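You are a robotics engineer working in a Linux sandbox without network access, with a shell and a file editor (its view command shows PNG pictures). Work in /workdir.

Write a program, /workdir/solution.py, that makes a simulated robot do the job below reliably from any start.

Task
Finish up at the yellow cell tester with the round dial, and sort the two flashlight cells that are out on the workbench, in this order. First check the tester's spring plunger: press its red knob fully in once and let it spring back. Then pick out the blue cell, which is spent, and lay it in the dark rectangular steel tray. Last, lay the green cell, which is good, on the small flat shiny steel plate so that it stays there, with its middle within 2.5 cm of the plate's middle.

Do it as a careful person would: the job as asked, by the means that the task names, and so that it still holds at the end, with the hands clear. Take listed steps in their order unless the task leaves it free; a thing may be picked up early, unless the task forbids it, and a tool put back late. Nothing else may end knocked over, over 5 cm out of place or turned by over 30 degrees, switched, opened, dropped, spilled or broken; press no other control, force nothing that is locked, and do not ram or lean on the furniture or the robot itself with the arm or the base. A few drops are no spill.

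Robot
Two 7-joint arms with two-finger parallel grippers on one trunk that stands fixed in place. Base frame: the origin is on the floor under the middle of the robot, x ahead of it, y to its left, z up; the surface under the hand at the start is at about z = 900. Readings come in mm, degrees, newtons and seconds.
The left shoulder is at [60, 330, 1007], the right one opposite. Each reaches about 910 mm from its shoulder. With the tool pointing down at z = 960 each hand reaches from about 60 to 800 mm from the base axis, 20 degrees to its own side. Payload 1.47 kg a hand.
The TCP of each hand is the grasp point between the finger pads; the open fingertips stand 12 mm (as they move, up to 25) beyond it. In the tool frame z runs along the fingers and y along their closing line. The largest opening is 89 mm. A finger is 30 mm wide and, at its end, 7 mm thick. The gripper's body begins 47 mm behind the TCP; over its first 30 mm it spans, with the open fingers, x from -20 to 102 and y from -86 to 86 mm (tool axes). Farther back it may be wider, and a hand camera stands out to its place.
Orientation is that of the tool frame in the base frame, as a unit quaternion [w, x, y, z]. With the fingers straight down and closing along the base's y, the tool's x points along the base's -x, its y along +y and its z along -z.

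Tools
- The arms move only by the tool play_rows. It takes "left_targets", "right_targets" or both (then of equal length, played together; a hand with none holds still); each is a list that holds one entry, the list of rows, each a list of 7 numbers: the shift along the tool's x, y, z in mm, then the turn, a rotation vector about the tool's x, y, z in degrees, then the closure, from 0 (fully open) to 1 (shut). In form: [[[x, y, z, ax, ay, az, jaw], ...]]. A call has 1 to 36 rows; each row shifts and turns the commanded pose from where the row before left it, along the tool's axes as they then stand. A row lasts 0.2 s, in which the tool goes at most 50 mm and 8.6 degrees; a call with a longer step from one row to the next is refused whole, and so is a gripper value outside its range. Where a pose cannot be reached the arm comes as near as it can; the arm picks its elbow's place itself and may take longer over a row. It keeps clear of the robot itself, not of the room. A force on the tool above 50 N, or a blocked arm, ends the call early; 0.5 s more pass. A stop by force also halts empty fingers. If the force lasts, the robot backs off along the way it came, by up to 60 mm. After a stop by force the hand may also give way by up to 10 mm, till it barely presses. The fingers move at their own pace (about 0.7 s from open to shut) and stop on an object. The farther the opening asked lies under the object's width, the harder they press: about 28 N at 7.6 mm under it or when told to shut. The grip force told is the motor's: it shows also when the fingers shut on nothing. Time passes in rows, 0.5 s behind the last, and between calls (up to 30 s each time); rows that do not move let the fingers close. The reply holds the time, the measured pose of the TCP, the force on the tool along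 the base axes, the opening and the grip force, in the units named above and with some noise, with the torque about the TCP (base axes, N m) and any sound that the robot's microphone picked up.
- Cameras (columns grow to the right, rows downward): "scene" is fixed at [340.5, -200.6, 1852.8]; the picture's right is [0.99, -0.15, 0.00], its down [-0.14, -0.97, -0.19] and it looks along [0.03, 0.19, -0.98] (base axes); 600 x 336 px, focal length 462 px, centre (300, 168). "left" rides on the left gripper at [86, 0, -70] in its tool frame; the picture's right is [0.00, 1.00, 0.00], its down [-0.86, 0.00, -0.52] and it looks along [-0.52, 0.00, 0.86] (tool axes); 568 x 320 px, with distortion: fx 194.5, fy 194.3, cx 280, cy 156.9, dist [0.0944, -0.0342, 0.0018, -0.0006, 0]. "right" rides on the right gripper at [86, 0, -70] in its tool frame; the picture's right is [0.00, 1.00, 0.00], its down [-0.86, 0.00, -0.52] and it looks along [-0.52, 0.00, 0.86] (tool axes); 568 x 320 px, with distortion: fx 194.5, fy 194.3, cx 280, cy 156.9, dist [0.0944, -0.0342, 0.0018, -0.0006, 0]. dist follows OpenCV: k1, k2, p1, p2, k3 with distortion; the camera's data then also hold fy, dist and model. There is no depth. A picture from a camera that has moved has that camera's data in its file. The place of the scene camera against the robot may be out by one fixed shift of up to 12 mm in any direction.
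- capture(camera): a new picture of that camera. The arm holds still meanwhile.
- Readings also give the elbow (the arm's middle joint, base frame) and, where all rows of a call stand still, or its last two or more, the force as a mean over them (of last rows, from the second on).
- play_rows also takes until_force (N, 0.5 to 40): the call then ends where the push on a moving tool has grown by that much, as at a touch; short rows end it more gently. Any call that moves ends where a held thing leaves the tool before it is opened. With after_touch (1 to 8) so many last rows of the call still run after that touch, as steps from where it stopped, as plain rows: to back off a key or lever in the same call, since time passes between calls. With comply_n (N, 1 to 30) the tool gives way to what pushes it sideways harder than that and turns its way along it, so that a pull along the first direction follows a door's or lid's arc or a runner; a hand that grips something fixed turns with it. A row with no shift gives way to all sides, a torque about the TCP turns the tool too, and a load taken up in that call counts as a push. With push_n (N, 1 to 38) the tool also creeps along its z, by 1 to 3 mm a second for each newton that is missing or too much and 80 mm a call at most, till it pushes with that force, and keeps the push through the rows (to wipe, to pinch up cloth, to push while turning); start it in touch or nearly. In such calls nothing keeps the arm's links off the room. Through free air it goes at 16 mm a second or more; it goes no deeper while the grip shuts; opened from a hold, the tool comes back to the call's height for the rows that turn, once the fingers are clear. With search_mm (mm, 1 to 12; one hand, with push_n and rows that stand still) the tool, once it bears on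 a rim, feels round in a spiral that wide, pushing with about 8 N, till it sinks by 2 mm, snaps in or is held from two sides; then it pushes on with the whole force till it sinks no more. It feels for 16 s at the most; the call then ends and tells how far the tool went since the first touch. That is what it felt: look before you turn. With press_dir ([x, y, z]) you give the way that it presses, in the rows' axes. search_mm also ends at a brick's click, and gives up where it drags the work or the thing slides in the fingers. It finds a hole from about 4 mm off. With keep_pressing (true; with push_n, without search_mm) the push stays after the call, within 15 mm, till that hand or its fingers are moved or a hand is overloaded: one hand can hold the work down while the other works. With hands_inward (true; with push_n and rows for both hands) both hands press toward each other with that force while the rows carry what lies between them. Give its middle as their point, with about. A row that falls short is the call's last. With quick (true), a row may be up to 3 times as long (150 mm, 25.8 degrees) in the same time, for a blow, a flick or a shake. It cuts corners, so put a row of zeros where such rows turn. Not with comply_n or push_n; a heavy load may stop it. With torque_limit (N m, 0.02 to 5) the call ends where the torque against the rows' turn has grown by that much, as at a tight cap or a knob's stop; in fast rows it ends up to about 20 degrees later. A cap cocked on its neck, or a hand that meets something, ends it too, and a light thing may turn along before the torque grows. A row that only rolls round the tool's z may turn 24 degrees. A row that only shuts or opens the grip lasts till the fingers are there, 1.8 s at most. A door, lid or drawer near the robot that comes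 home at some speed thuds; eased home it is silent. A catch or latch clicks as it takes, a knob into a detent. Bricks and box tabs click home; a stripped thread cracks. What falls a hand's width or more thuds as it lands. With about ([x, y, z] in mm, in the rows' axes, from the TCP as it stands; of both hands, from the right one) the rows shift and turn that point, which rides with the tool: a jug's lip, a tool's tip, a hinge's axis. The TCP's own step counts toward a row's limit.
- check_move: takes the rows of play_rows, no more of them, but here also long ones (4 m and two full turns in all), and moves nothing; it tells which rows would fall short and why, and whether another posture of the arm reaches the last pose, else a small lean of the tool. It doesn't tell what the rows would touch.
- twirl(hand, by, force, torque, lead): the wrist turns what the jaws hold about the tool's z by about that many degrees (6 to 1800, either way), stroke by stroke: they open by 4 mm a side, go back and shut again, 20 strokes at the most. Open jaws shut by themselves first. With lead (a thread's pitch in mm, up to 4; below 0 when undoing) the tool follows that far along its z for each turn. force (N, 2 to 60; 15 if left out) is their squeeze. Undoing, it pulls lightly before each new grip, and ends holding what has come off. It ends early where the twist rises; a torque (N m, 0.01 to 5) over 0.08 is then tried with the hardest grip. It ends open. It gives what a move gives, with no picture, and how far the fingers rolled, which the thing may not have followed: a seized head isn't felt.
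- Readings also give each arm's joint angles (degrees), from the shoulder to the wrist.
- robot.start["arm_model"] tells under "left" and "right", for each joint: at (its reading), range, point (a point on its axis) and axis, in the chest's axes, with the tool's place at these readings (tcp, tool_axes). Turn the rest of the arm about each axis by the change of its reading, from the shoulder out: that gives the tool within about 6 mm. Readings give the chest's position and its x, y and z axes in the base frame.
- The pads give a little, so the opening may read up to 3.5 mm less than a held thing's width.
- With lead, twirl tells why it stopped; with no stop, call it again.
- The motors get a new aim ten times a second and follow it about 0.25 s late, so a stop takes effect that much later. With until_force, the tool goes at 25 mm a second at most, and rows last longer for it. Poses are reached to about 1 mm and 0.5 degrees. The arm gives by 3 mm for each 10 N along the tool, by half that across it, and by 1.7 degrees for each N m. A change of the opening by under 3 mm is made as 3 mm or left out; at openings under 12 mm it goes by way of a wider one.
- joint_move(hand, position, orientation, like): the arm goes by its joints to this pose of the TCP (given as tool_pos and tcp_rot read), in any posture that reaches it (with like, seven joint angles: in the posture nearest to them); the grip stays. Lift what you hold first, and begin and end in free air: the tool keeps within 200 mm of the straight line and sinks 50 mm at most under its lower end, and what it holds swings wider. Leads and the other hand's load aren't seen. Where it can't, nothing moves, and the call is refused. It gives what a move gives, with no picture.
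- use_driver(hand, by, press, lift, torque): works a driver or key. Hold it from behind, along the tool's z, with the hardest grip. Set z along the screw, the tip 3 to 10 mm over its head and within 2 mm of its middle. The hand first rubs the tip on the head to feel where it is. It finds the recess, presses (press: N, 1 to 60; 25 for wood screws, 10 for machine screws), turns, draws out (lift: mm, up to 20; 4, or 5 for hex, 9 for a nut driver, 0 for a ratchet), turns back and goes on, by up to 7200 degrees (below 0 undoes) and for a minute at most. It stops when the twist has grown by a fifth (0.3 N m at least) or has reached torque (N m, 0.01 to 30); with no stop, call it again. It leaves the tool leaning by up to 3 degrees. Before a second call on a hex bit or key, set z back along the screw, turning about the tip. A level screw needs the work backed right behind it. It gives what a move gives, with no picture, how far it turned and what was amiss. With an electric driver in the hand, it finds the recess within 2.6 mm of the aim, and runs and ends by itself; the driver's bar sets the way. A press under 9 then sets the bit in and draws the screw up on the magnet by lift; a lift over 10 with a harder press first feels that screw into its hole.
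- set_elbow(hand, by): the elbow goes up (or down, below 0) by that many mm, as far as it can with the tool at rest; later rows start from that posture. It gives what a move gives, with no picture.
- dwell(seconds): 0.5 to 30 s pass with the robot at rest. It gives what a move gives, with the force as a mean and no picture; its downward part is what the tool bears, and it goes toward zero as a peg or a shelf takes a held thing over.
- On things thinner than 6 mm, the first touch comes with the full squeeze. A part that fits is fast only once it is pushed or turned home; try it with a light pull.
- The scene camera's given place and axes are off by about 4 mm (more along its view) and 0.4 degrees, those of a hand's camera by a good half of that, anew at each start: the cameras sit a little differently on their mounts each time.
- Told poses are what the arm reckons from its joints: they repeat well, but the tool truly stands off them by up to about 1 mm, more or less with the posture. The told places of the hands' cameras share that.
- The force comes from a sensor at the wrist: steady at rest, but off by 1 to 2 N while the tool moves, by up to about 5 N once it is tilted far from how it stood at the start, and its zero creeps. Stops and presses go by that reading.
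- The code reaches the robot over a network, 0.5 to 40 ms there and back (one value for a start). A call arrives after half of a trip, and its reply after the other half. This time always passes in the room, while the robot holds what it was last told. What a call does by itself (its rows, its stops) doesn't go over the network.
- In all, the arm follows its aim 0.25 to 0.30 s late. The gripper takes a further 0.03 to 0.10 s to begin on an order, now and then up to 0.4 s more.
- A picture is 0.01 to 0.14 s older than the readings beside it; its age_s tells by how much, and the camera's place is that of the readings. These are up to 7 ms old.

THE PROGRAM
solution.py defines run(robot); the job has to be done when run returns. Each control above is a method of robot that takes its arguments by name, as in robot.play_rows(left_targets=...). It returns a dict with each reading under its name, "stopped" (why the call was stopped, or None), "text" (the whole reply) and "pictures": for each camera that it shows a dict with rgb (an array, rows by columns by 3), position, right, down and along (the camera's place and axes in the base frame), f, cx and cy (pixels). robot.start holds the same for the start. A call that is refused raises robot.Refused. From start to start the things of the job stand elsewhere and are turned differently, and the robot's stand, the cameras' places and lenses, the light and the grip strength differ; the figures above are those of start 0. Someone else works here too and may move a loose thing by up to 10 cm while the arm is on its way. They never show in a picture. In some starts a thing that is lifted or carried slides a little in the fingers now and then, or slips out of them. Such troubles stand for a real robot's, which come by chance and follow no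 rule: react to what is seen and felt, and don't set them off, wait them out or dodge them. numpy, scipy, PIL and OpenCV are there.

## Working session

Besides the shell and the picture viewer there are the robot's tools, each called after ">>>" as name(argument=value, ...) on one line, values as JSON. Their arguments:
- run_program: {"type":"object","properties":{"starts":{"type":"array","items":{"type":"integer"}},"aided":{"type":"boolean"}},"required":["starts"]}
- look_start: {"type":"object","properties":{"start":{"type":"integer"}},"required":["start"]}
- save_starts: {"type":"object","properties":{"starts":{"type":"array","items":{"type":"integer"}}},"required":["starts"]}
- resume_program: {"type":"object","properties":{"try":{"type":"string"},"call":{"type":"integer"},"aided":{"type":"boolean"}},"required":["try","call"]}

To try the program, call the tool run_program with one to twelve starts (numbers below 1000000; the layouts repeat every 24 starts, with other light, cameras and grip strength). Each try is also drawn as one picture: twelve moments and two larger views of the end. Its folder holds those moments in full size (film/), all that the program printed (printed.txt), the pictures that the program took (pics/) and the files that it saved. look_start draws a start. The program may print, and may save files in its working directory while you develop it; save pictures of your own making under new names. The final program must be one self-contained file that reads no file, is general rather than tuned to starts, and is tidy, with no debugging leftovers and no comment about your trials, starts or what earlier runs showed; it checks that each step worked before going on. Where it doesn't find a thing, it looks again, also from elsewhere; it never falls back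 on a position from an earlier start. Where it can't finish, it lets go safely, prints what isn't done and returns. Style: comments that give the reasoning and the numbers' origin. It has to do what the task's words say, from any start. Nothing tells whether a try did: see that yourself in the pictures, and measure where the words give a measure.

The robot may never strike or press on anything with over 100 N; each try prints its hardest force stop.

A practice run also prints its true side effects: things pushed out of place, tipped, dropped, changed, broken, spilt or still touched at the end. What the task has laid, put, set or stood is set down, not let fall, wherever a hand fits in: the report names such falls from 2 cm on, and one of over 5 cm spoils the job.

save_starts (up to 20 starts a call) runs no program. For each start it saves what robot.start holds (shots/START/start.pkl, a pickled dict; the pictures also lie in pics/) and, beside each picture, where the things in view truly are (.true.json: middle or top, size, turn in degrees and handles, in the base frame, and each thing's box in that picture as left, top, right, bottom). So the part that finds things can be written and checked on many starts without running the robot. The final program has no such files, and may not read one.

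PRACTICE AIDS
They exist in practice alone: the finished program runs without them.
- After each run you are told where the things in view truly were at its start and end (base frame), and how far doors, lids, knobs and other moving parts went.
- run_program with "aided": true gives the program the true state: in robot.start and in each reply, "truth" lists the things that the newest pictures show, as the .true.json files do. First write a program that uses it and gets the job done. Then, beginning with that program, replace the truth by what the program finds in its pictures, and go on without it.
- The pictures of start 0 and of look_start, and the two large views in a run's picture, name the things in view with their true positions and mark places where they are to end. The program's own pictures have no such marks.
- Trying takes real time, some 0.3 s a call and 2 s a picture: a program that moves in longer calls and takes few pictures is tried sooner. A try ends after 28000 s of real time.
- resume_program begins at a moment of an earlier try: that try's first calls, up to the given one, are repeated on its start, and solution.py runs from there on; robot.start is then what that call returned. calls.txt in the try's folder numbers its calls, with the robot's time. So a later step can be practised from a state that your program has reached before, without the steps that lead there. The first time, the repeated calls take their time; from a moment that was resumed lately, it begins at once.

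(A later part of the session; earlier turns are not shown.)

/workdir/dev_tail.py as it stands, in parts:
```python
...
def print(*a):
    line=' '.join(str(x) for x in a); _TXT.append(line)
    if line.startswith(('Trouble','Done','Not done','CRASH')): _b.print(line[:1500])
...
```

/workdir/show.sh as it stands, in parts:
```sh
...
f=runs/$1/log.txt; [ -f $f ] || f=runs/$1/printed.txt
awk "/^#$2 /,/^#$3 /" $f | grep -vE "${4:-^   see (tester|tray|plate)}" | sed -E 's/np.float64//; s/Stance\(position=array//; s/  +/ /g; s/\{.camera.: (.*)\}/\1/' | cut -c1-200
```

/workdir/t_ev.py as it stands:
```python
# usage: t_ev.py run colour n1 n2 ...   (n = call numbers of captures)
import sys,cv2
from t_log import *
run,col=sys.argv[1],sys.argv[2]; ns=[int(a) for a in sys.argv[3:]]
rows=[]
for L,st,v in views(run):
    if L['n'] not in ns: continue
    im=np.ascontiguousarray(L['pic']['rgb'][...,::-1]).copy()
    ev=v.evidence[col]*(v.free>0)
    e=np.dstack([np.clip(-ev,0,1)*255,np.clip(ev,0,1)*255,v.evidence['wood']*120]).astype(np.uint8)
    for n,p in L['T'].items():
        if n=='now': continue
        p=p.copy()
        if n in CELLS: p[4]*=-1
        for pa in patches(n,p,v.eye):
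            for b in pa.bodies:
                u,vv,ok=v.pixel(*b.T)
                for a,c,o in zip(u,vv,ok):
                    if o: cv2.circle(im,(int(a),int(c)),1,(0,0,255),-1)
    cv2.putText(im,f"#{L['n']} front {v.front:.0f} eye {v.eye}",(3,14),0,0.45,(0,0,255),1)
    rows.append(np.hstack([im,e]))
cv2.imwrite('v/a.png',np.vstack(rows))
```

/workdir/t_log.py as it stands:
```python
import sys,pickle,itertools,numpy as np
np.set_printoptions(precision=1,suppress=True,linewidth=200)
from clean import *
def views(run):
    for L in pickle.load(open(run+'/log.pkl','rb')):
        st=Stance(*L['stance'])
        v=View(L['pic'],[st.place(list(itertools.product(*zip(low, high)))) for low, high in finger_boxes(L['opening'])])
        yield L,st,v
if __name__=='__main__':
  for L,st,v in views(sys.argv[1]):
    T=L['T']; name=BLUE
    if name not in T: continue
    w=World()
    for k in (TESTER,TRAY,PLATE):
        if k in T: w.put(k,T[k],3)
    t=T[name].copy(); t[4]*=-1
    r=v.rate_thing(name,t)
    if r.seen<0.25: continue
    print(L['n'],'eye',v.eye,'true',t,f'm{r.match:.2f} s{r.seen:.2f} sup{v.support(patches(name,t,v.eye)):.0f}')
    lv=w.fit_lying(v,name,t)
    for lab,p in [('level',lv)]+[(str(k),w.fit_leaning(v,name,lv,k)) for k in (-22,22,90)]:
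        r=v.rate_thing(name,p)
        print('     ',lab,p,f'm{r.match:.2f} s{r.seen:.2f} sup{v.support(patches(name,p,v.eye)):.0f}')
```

View /workdir/v/a.png

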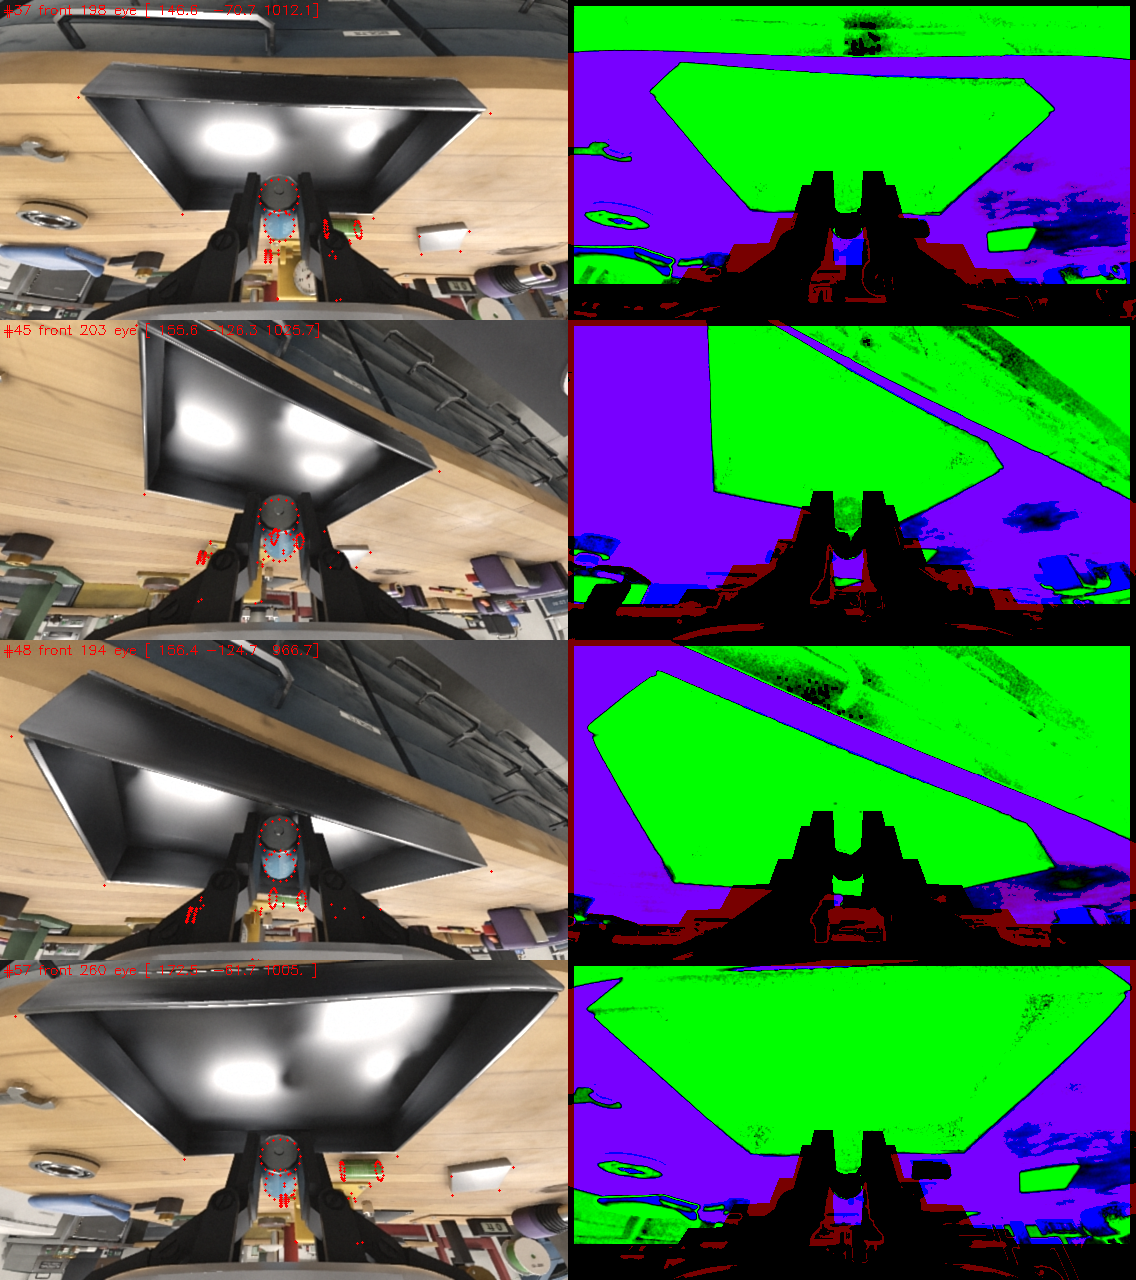

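```bash
cd /workdir && sed -n 48,152p runs/012_start11/log.txt | grep -vE "^   see (tester|plate|green)" | sed -E 's/np.float64//; s/Stance\(position=array//; s/  +/ /g' | cut -c1-190
```

```text
#21 t=33.4 r 9r [583.5, -104.3, 1085.1] F[0.4, 0.3, 0.1] w88.9 J[38, 11, -15, 85, 0, 74, -152] 
#22 capture {'camera': 'right'} 
 see blue cell True [ 624.9 -109.8 928. -1. 0. ] m0.95 s1.00 e3.5 ERR [ 2.9 0.2 0. -1. 0. ]
 plan_grasp -> Grasp(stance=([ 602.4, -110.8, 946.5]), yaw=(-1.0409792001525382), lean=20), opening=38, width=24.0, room=3.0317798154572984) (0.7s)
#23 t=35.7 r 3r [582.8, -111.0, 1035.0] F[0.2, 0.2, 0.7] w37.6 J[40, 3, -15, 107, -10, 50, -147] 
#24 t=36.9 r 3r [592.9, -110.1, 1010.3] F[0.3, -0.1, 0.6] w37.6 J[39, 6, -15, 108, -8, 48, -149] 
#25 capture {'camera': 'right'} 
 see blue cell True [ 625.8 -109.4 928. -0.5 0. ] m1.00 s1.00 e3.0 ERR [ 3.8 0.6 0. -0.5 0. ]
 plan_grasp -> Grasp(stance=([ 606.8, -110.8, 942.9]), yaw=(-0.5259245732690719), lean=0), opening=38, width=24.0, room=4.036197767350521) (0.6s)
#26 t=39.9 r 5r [606.4, -111.0, 972.8] F[-0.1, 0.3, 0.0] w37.6 J[34, 23, -16, 85, 6, 71, -161] 
#27 t=42.6 r 11r feel [606.5, -111.3, 942.1] F[0.2, -0.1, 0.1] w37.6 J[34, 24, -15, 89, 7, 66, -162] 
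#28 t=44.4 r 4r [606.5, -111.4, 943.5] F[0.1, 0.0, 0.2] w23.5 J[34, 24, -15, 89, 7, 66, -162] 
#29 t=45.9 r 5r [606.5, -111.5, 973.1] F[0.3, 0.4, -0.3] w23.5 J[33, 23, -15, 85, 6, 71, -162] 
#30 t=47.2 r 4r [570.9, -110.2, 973.1] F[0.3, 0.1, -0.7] w23.5 J[36, 17, -14, 94, 4, 69, -159] 
 plan_release -> ([ 335.3, -225.2, 930.7]), yaw=(-0.34343262777230155), lean=np.float64(-0.11356019985471659)) (0.1s)
 carrying_height -> 973.6755874090561 (0.0s)
#31 t=50.9 r 15r [335.3, -224.5, 973.2] F[0.5, 1.5, -0.4] w23.5 J[36, -36, -12, 147, -8, 69, -150] 
#32 capture {'camera': 'right'} 
 see tray UNKNOWN
 load [ 354.5 -224.6 957.6 -0.5 -0.3] change [0. 0. 0. 0. 0.] m-0.30 s0.76 true [ 348. -225. 931. 3. 100.]
#33 t=55.0 r 5r [335.3, -225.4, 1035.5] F[0.0, 0.0, -0.6] w23.5 J[36, -37, -12, 137, -7, 79, -151] 
#34 t=57.1 r 8r [321.0, -221.5, 1159.7] F[0.1, 0.2, -0.7] w23.5 J[36, -34, -8, 115, -5, 99, -145] 
#35 capture {'camera': 'right'} 
 see tray UNKNOWN
#36 t=60.5 r 9r [329.1, -360.0, 1180.0] F[0.2, 0.0, -0.5] w23.5 J[28, -38, -19, 111, -11, 104, -145] 
#37 capture {'camera': 'scene'} 
 see tray UNKNOWN
#38 t=65.1 r 19r [300.7, -14.8, 1159.7] F[-0.1, 0.0, -0.8] w23.5 J[50, -13, 2, 98, 0, 94, -153] 
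#39 capture {'camera': 'right'} 
 see tray UNKNOWN
#40 t=68.0 r 10r [467.0, -7.6, 1159.3] F[0.1, 0.2, -0.5] w23.5 J[41, 12, -4, 69, 0, 98, -153] 
#41 capture {'camera': 'right'} 
 see tray UNKNOWN
#42 t=69.8 r 4r [497.8, -10.1, 1194.1] F[0.1, 0.1, 0.1] w23.5 J[44, 2, -3, 82, -12, 78, -141] 
#43 capture {'camera': 'right'} 
 see tray UNKNOWN
#44 t=74.0 r 16r [583.6, -290.8, 1175.5] F[0.3, 0.1, -0.2] w23.5 J[24, 6, -19, 78, -3, 87, -149] 
#45 capture {'camera': 'right'} 
 see tray UNKNOWN
#46 t=77.2 r 7r [468.8, -315.3, 1160.7] F[0.3, 0.1, -0.6] w23.5 J[23, -11, -18, 96, -3, 94, -149] 
#47 capture {'camera': 'right'} 
 see tray UNKNOWN
#48 t=80.2 r 10r [299.2, -315.4, 1160.3] F[0.3, 0.2, -0.3] w23.5 J[25, -42, -11, 119, -8, 103, -139] 
#49 capture {'camera': 'right'} 
 see tray True [ 297.2 -292.1 930. 154.5 0. ] m0.70 s1.00 e6.2 ERR [-1.8 1.9 0. -0.5 0. ]
#50 t=82.1 r 4r [274.1, -285.6, 1129.6] F[0.1, 0.0, -0.4] w23.5 J[28, -48, -8, 128, -6, 100, -142] 
#51 capture {'camera': 'right'} 
 see tray UNKNOWN
#52 t=83.8 r 3r [265.0, -282.5, 1160.5] F[0.2, 0.2, -0.5] w23.5 J[29, -47, -7, 122, -5, 105, -141] 
#53 capture {'camera': 'right'} 
 see tray UNKNOWN
#54 t=86.2 r 7r [329.3, -361.1, 1179.4] F[-0.2, 0.1, -0.6] w23.5 J[26, -37, -18, 111, -11, 104, -145] 
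#55 capture {'camera': 'scene'} 
 see tray UNKNOWN
#56 t=90.8 r 19r [300.2, -13.9, 1159.9] F[0.3, -0.3, -0.6] w23.5 J[47, -13, 4, 99, 1, 94, -153] 
#57 capture {'camera': 'right'} 
 see tray UNKNOWN
#58 t=93.7 r 10r [467.0, -6.9, 1160.4] F[0.1, 0.4, -0.7] w23.5 J[39, 13, -1, 68, 0, 98, -153] 
#59 capture {'camera': 'right'} 
 see tray UNKNOWN
#60 t=95.5 r 4r [498.2, -9.9, 1193.6] F[0.3, 0.3, -0.1] w23.5 J[42, 2, 0, 82, -12, 79, -141] 
#61 capture {'camera': 'right'} 
 see tray UNKNOWN
#62 t=99.8 r 16r [584.2, -290.6, 1176.5] F[0.4, 0.1, -0.4] w23.5 J[21, 6, -16, 77, -3, 87, -149] 
#63 capture {'camera': 'right'} 
 see tray UNKNOWN
#64 t=102.1 r 7r [506.5, -307.2, 1165.6] F[-0.1, 0.0, 0.1] w0.0 J[21, -6, -16, 91, -3, 91, -149] ['heard: thud', 'stopped in row 5 (right hand): the held thing left the tool; the commanded p
Trouble: the blue cell slipped out of the fingers.
#65 t=104.3 r 8r [264.0, -282.5, 1159.2] F[0.6, 0.3, 0.2] w88.9 J[24, -47, -5, 122, -4, 104, -143] 
#66 capture {'camera': 'right'} 
```

```bash
cd /workdir && python3 t_ev.py runs/012_start11 steel 32 35 49 51
```

```text
(no output)
```

View /workdir/v/a.png

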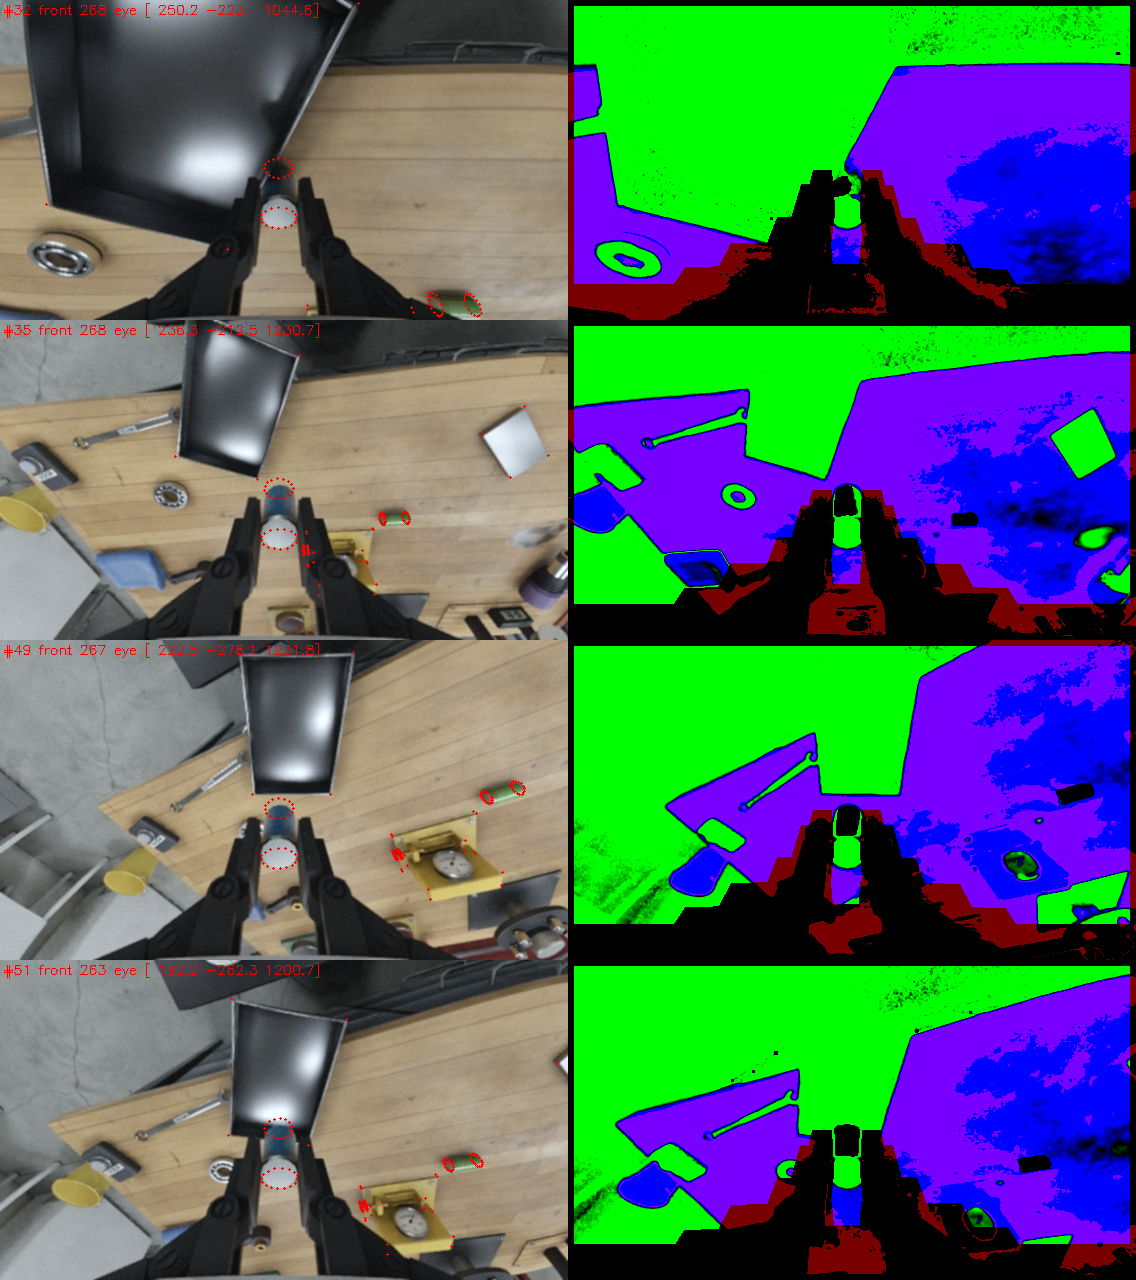

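```bash
cd /workdir && head -12 runs/012_start11/log.txt | cut -c1-160; sed -n 26,34p runs/012_start11/calls.txt | cut -c1-200; cp solution.py solution_dev_backup.py
cat > solution.py <<'E'
import numpy as np
def run(robot):
    def tr(r):
        for t in r.get('truth',[]):
            if 'blue' in t['name'] : print('   ',t['name'],t['centre'],t['yaw'],t['tilt'])
    c=robot.capture(camera='right'); tr(c)
    for k in range(6):
        r=robot.play_rows(right_targets=[[[0,0,-5,0,0,0,1],[0,0,0,0,0,0,1]]])
        print(r['right_tool_pos'],r['right_force'],r['right_gripper_width'])
        c=robot.capture(camera='right'); tr(c)
    r=robot.play_rows(right_targets=[[[12,0,0,0,0,0,1]]*3+[[0,0,0,0,0,0,1]]])
    print(r['right_tool_pos'],r['right_force'],r['right_gripper_width'])
    c=robot.capture(camera='right'); tr(c)
E
```

```text
   see tester True [ 628.5 -109.9  900.     0.6    0. ] m0.89 s0.81 e33.7 ERR [-1.5  0.1  0.   0.6  0. ]
   see tray UNKNOWN
   see plate True [402.3 163.3 912.   42.6   0. ] m1.00 s1.00 e21.7 ERR [-0.7  1.3  0.  -0.4  0. ]
   see blue cell True [ 621.3 -109.6  928.    -0.1    0. ] m0.98 s1.00 e21.4 ERR [-0.7  0.4  0.  -0.1  0. ]
   see green cell True [551.7   0.  912.   90.    0. ] m1.00 s1.00 e21.5 ERR [-0.3  1.   0.   0.   0. ]
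   see tester True [ 628.5 -109.9  900.     0.6    0. ] m0.82 s0.48 e33.7 ERR [-1.5  0.1  0.   0.6  0. ]
   see tray UNKNOWN
   see plate True [405.  163.3 912.   42.6   0. ] m1.00 s1.00 e3.9 ERR [ 2.   1.3  0.  -0.4  0. ]
   see green cell True [555.7  -1.  912.   90.1   0. ] m0.99 s1.00 e4.4 ERR [3.7 0.  0.  0.1 0. ]
   see tester True [ 637.  -106.8  900.    -3.3    0. ] m0.65 s0.94 e11.3 ERR [ 7.   3.2  0.  -3.3  0. ]
   see tray True [ 354.9 -225.5  930.   166.5    0. ] m0.77 s1.00 e5.2 ERR [-0.1  0.5  0.  -0.5  0. ]
   see plate True [405.  163.3 912.   42.6   0. ] m0.98 s1.00 e3.9 ERR [ 2.   1.3  0.  -0.4  0. ]
26 39.9 s play_rows
27 42.6 s play_rows
28 44.4 s play_rows
29 45.9 s play_rows
30 47.2 s play_rows
31 50.9 s play_rows
32 51.0 s capture
33 55.0 s play_rows
34 57.1 s play_rows
```

>>> resume_program(try="012_start11", call=28, aided=true)

```text
start 11: the program ran to its end; ended at 52 s after 15 calls; force stops 0; side effects: none; picture: runs/013_start11/film.png
truly, at the start (base frame, mm): cell tester plunger middle [630.0, -177.0, 920.0], slid to -0.0 (shut 0.0, open 12.0); loose blue cell middle [622.0, -110.0, 928.0], turned -180.0 degrees; steel parts dish middle [355.0, -226.0, 915.0], turned 77.0 degrees; loose green cell middle [552.0, -1.0, 912.0], turned 90.0 degrees; steel plate middle [403.0, 162.0, 906.0], turned 43.0 degrees; thirteen millimetre wrench middle [330.0, -450.0, 902.0], turned 90.0 degrees; dry wheel bearing middle [450.0, -450.0, 909.0], turned 90.0 degrees; work light switch middle [471.0, 379.0, 933.0], turned to -24.0 degrees (shut -24.0, open 24.0); hub lug nut middle [750.0, -40.0, 917.0], turned 90.0 degrees; bench cabinet right first drawer middle [443.0, -290.0, 743.0], slid to 0.0 (shut 0.0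, open 294.0); work light middle [430.0, 450.0, 933.0], turned -180.0 degrees
truly, at the end (base frame, mm): cell tester plunger middle [630.0, -177.0, 920.0], slid to -0.0 (shut 0.0, open 12.0); loose blue cell middle [578.0, -99.0, 916.0], turned 165.0 degrees; steel parts dish middle [355.0, -226.0, 915.0], turned 77.0 degrees; loose green cell middle [552.0, -1.0, 912.0], turned 90.0 degrees; steel plate middle [403.0, 162.0, 906.0], turned 43.0 degrees; hub lug nut middle [750.0, -40.0, 917.0], turned 90.0 degrees; work light middle [430.0, 450.0, 933.0], turned -180.0 degrees; work light switch middle [471.0, 379.0, 933.0], turned to -24.0 degrees (shut -24.0, open 24.0); idler arm bushing middle [690.0, -450.0, 928.0], slid to 0.0 (shut 0.0, open 12.0); dry wheel bearing middle [450.0, -450.0, 909.0], turned 90.0 degrees; idler arm middle [705.0, -489.0, 915.0], turned -70.0 degrees; thirteen millimetre wrench middle [330.0, -450.0, 902.0], turned 90.0 degrees; medium cross head screwdriver middle [569.0, 666.0, 913.0], turned 86.0 degrees
truly, parts that move: cell tester plunger slides from 0 (shut) to 12 (open) mm: -0 at the start, -0 to 12 on the way, -0 at the end; work light switch turns from -24 (shut) to 24 (open) degrees: -24 at the start, -24 to -24 on the way, -24 at the end; bench cabinet right first drawer slides from 0 (shut) to 294 (open) mm: 0 at the start, 0 to 0 on the way, 0 at the end; idler arm bushing slides from 0 (shut) to 12 (open) mm: 0 at the start, 0 to 0 on the way, 0 at the end; bench cabinet right second drawer slides from 0 (shut) to 294 (open) mm: 0 at the start, 0 to 0 on the way, 0 at the end
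    loose blue cell [622.0, -111.0, 928.0] 179.0 0
[606.8, -111.3, 947.7] [-0.1, 0.1, -0.6] 23.5
    loose blue cell [622.0, -111.0, 932.0] 179.0 0
[606.7, -111.4, 952.3] [0.1, 0.3, -0.6] 23.5
    loose blue cell [622.0, -112.0, 937.0] 180.0 0
[606.2, -111.4, 958.0] [0.1, 0.1, -0.8] 23.5
    loose blue cell [622.0, -112.0, 943.0] 180.0 0
[606.5, -111.2, 962.8] [0.2, 0.1, -0.7] 23.5
    loose blue cell [622.0, -111.0, 947.0] 180.0 0
[606.6, -111.3, 967.8] [0.0, 0.2, -0.1] 0.0
    loose blue cell [578.0, -98.0, 916.0] 165.0 47
[606.2, -111.4, 972.7] [0.0, 0.5, -0.2] 0.0
    loose blue cell [578.0, -99.0, 916.0] 165.0 43
[570.3, -111.1, 972.9] [0.1, 0.2, 0.1] 0.0
    loose blue cell [578.0, -99.0, 916.0] 165.0 43
```

```bash
cd /workdir && ls runs/013_start11/pics runs/013_start11/film; python3 - <<'E'
import cv2,glob,numpy as np
fs=sorted(glob.glob('runs/013_start11/pics/*right.png'))[-8:]
ims=[cv2.resize(cv2.imread(f)[130:310,190:370],None,fx=2,fy=2,interpolation=cv2.INTER_CUBIC) for f in fs]
cv2.imwrite('v/a.png',np.vstack([np.hstack(ims[:4]),np.hstack(ims[4:])]))
E
```

```text
runs/013_start11/film:
00_0s.png
01_5s.png
02_11s.png
03_17s.png
04_22s.png
05_28s.png
06_28s.png
07_33s.png
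08_40s.png
09_45s.png
10_50s.png
11_52s.png

runs/013_start11/pics:
037_right.json
037_right.png
040_right.json
040_right.png
042_right.json
042_right.png
044_right.json
044_right.png
046_right.json
046_right.png
048_right.json
048_right.png
051_right.json
051_right.png
053_right.json
053_right.png
```

View /workdir/v/a.png

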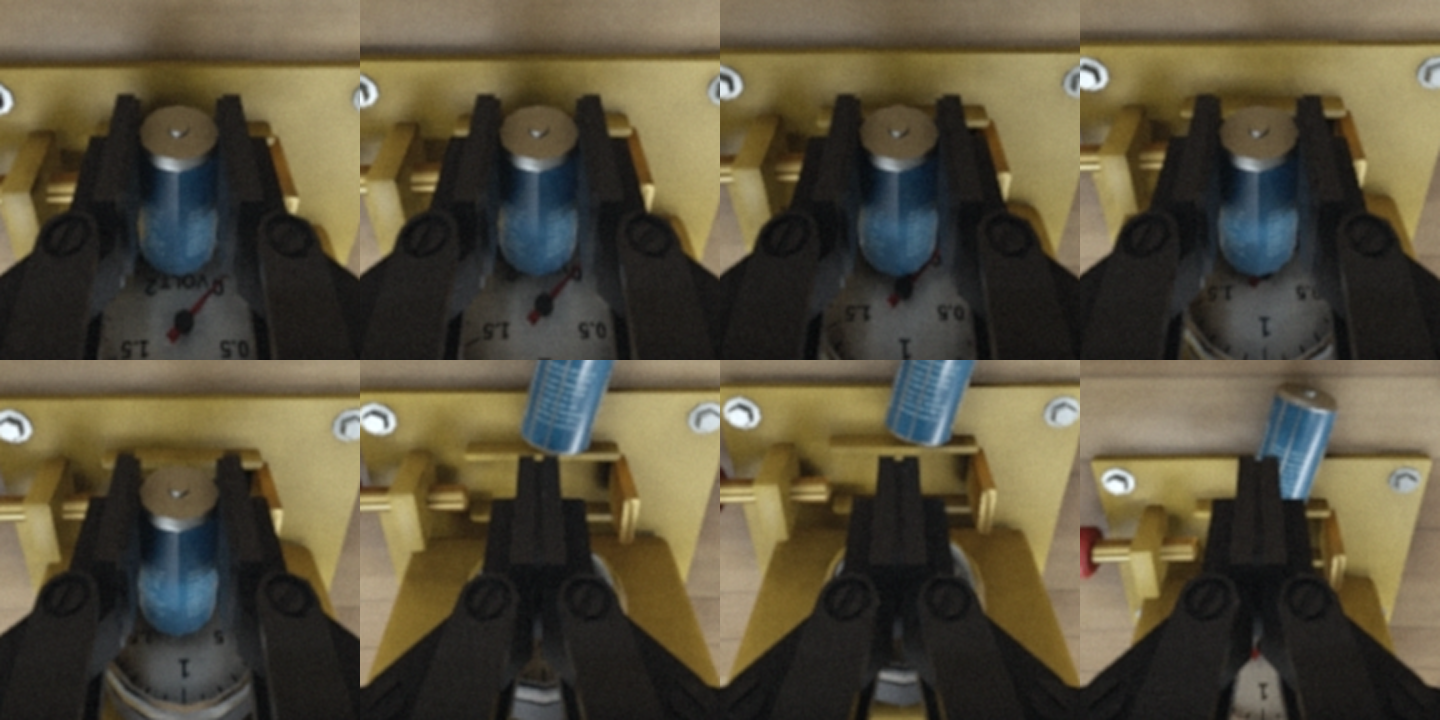

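```bash
cd /workdir && cat > solution.py <<'E'
import numpy as np
def run(robot):
    def tr(r):
        for t in r.get('truth',[]):
            if 'blue' in t['name'] : print('   ',t['name'],t['centre'],t['yaw'],t['tilt'])
    r=robot.play_rows(right_targets=[[[0,0,-5,0,0,0,1],[12,0,0,0,0,0,1],[0,0,0,0,0,0,1]]])
    c=robot.capture(camera='right'); tr(c)
    for k in range(8):
        r=robot.play_rows(right_targets=[[[0,0,-5,0,0,0,1],[0,0,0,0,0,0,1]]])
        print(r['right_tool_pos'],r['right_force'],r['right_gripper_width'],r['stopped'])
        c=robot.capture(camera='right'); tr(c)
E
```

```text
(no output)
```

>>> resume_program(try="012_start11", call=28, aided=true)

```text
start 11: the program ran to its end; ended at 53 s after 18 calls; force stops 0; side effects: test cell0 is still touched; picture: runs/014_start11/film.png
truly, at the start (base frame, mm): cell tester plunger middle [630.0, -177.0, 920.0], slid to -0.0 (shut 0.0, open 12.0); loose blue cell middle [622.0, -110.0, 928.0], turned -180.0 degrees; steel parts dish middle [355.0, -226.0, 915.0], turned 77.0 degrees; loose green cell middle [552.0, -1.0, 912.0], turned 90.0 degrees; steel plate middle [403.0, 162.0, 906.0], turned 43.0 degrees; thirteen millimetre wrench middle [330.0, -450.0, 902.0], turned 90.0 degrees; dry wheel bearing middle [450.0, -450.0, 909.0], turned 90.0 degrees; work light switch middle [471.0, 379.0, 933.0], turned to -24.0 degrees (shut -24.0, open 24.0); hub lug nut middle [750.0, -40.0, 917.0], turned 90.0 degrees; bench cabinet right first drawer middle [443.0, -290.0, 743.0], slid to 0.0 (shut 0.0, open 294.0); work light middle [430.0, 450.0, 933.0], turned -180.0 degrees
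truly, at the end (base frame, mm): cell tester plunger middle [630.0, -177.0, 920.0], slid to -0.0 (shut 0.0, open 12.0); loose blue cell middle [610.0, -111.0, 972.0], turned 180.0 degrees; steel parts dish middle [355.0, -226.0, 915.0], turned 77.0 degrees; loose green cell middle [552.0, -1.0, 912.0], turned 90.0 degrees; steel plate middle [403.0, 162.0, 906.0], turned 43.0 degrees; hub lug nut middle [750.0, -40.0, 917.0], turned 90.0 degrees; work light middle [430.0, 450.0, 933.0], turned -180.0 degrees; work light switch middle [471.0, 379.0, 933.0], turned to -24.0 degrees (shut -24.0, open 24.0); hub lug nut middle [915.0, 2.0, 991.0], turned 90.0 degrees; flat light pack middle [430.0, 576.0, 933.0], turned -180.0 degrees; hub lug nut middle [893.0, 69.0, 991.0], turned 90.0 degrees; idler arm bushing middle [690.0, -450.0, 928.0], slid to 0.0 (shut 0.0, open 12.0); dry wheel bearing middle [450.0, -450.0, 909.0], turned 90.0 degrees; idler arm middle [705.0, -489.0, 915.0], turned -70.0 degrees; hub dust cap middle [950.0, 50.0, 1003.0], turned 90.0 degrees; hub lug nut middle [985.0, 2.0, 991.0], turned 90.0 degrees
truly, parts that move: cell tester plunger slides from 0 (shut) to 12 (open) mm: -0 at the start, -0 to -0 on the way, -0 at the end; work light switch turns from -24 (shut) to 24 (open) degrees: -24 at the start, -24 to -24 on the way, -24 at the end; bench cabinet right first drawer slides from 0 (shut) to 294 (open) mm: 0 at the start, 0 to 0 on the way, 0 at the end; idler arm bushing slides from 0 (shut) to 12 (open) mm: 0 at the start, 0 to 0 on the way, 0 at the end
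    loose blue cell [610.0, -111.0, 933.0] 179.0 0
[593.9, -110.6, 952.7] [0.1, 0.4, -0.6] 23.5 None
    loose blue cell [610.0, -111.0, 937.0] 180.0 0
[594.6, -110.0, 957.8] [0.0, 0.3, -0.7] 23.5 None
    loose blue cell [610.0, -110.0, 942.0] 180.0 0
[594.8, -111.3, 963.0] [0.2, 0.2, -0.7] 23.5 None
    loose blue cell [611.0, -111.0, 948.0] 180.0 0
[594.4, -110.8, 967.5] [0.3, 0.1, -0.6] 23.5 None
    loose blue cell [610.0, -111.0, 952.0] 180.0 0
[594.4, -110.9, 972.6] [0.1, 0.2, -0.7] 23.5 None
    loose blue cell [610.0, -111.0, 957.0] 180.0 0
[594.3, -110.7, 977.9] [0.2, 0.2, -0.4] 23.5 None
    loose blue cell [610.0, -111.0, 963.0] 180.0 0
[594.2, -110.9, 982.6] [0.0, 0.4, -0.5] 23.5 None
    loose blue cell [610.0, -111.0, 967.0] 180.0 0
[594.1, -110.7, 987.6] [0.1, 0.2, -0.8] 23.5 None
    loose blue cell [610.0, -111.0, 972.0] 180.0 0
```

```bash
cd /workdir && cat > solution.py <<'E'
import numpy as np
def run(robot):
    def tr(r):
        for t in r.get('truth',[]):
            if 'blue' in t['name'] : return (t['centre'],t['yaw'],t['tilt'])
    r=robot.play_rows(right_targets=[[[0,0,-5,0,0,0,1]]*3+[[0,0,0,0,0,0,1]]])
    for k in range(14):
        r=robot.play_rows(right_targets=[[[0,0,-1.5,0,0,0,1],[0,0,0,0,0,0,1],[0,0,0,0,0,0,1]]])
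        c=robot.capture(camera='right')
        print(r['right_tool_pos'][2],r['right_force'],r['right_moment'],r['right_gripper_width'],r['stopped'],tr(c))
E
```

```text
(no output)
```

>>> resume_program(try="012_start11", call=28, aided=true)

```text
start 11: the program ran to its end; ended at 62 s after 29 calls; force stops 0; side effects: test cell0 is still touched; picture: runs/015_start11/film.png
truly, at the start (base frame, mm): cell tester plunger middle [630.0, -177.0, 920.0], slid to -0.0 (shut 0.0, open 12.0); loose blue cell middle [622.0, -110.0, 928.0], turned -180.0 degrees; steel parts dish middle [355.0, -226.0, 915.0], turned 77.0 degrees; loose green cell middle [552.0, -1.0, 912.0], turned 90.0 degrees; steel plate middle [403.0, 162.0, 906.0], turned 43.0 degrees; thirteen millimetre wrench middle [330.0, -450.0, 902.0], turned 90.0 degrees; dry wheel bearing middle [450.0, -450.0, 909.0], turned 90.0 degrees; work light switch middle [471.0, 379.0, 933.0], turned to -24.0 degrees (shut -24.0, open 24.0); hub lug nut middle [750.0, -40.0, 917.0], turned 90.0 degrees; bench cabinet right first drawer middle [443.0, -290.0, 743.0], slid to 0.0 (shut 0.0, open 294.0); work light middle [430.0, 450.0, 933.0], turned -180.0 degrees
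truly, at the end (base frame, mm): cell tester plunger middle [630.0, -177.0, 920.0], slid to -0.0 (shut 0.0, open 12.0); loose blue cell middle [622.0, -112.0, 963.0], turned 180.0 degrees; steel parts dish middle [355.0, -226.0, 915.0], turned 77.0 degrees; loose green cell middle [552.0, -1.0, 912.0], turned 90.0 degrees; steel plate middle [403.0, 162.0, 906.0], turned 43.0 degrees; hub lug nut middle [750.0, -40.0, 917.0], turned 90.0 degrees; work light middle [430.0, 450.0, 933.0], turned -180.0 degrees; work light switch middle [471.0, 379.0, 933.0], turned to -24.0 degrees (shut -24.0, open 24.0); hub lug nut middle [915.0, 2.0, 991.0], turned 90.0 degrees; hub lug nut middle [893.0, 69.0, 991.0], turned 90.0 degrees; flat light pack middle [430.0, 576.0, 933.0], turned -180.0 degrees; idler arm bushing middle [690.0, -450.0, 928.0], slid to 0.0 (shut 0.0, open 12.0); dry wheel bearing middle [450.0, -450.0, 909.0], turned 90.0 degrees; hub dust cap middle [950.0, 50.0, 1003.0], turned 90.0 degrees; idler arm middle [705.0, -489.0, 915.0], turned -70.0 degrees; hub lug nut middle [985.0, 2.0, 991.0], turned 90.0 degrees
truly, parts that move: cell tester plunger slides from 0 (shut) to 12 (open) mm: -0 at the start, -0 to -0 on the way, -0 at the end; work light switch turns from -24 (shut) to 24 (open) degrees: -24 at the start, -24 to -24 on the way, -24 at the end; bench cabinet right first drawer slides from 0 (shut) to 294 (open) mm: 0 at the start, 0 to 0 on the way, 0 at the end; idler arm bushing slides from 0 (shut) to 12 (open) mm: 0 at the start, 0 to 0 on the way, 0 at the end
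959.6 [-0.1, 0.3, -0.7] [-0.04, -0.01, 0.0] 23.5 None ([622.0, -111.0, 944.0], 180.0, 0)
961.0 [0.0, 0.3, -0.6] [-0.03, 0.0, -0.01] 23.5 None ([622.0, -112.0, 946.0], 180.0, 0)
962.5 [-0.1, 0.2, -0.6] [-0.04, -0.02, 0.0] 23.5 None ([622.0, -111.0, 947.0], 180.0, 0)
963.5 [-0.1, 0.1, -0.8] [-0.02, -0.01, -0.01] 23.5 None ([622.0, -111.0, 948.0], 180.0, 0)
965.1 [0.1, 0.4, -0.7] [-0.06, 0.01, 0.0] 23.5 None ([622.0, -111.0, 950.0], 180.0, 0)
967.0 [0.0, 0.2, -0.7] [-0.02, 0.0, 0.0] 23.5 None ([622.0, -112.0, 952.0], 180.0, 0)
968.3 [0.2, 0.3, -0.5] [-0.04, 0.03, 0.0] 23.5 None ([622.0, -112.0, 953.0], 180.0, 0)
970.0 [0.1, 0.3, -0.5] [-0.04, 0.02, 0.01] 23.5 None ([622.0, -112.0, 955.0], 180.0, 0)
971.0 [0.0, 0.3, -0.6] [-0.04, 0.01, 0.0] 23.5 None ([622.0, -112.0, 956.0], 180.0, 0)
972.8 [-0.1, 0.3, -0.6] [-0.04, 0.0, 0.01] 23.5 None ([622.0, -112.0, 958.0], 180.0, 0)
974.5 [0.0, 0.1, -0.6] [-0.01, 0.01, 0.0] 23.5 None ([622.0, -112.0, 959.0], 180.0, 0)
975.3 [0.0, 0.0, -0.6] [0.0, 0.02, 0.01] 23.5 None ([622.0, -112.0, 960.0], 180.0, 0)
977.3 [0.1, 0.0, -0.6] [0.0, 0.02, 0.0] 23.5 None ([622.0, -112.0, 962.0], 180.0, 0)
978.7 [-0.2, -0.2, -0.6] [0.03, -0.02, 0.0] 23.5 None ([622.0, -112.0, 963.0], 180.0, 0)
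```

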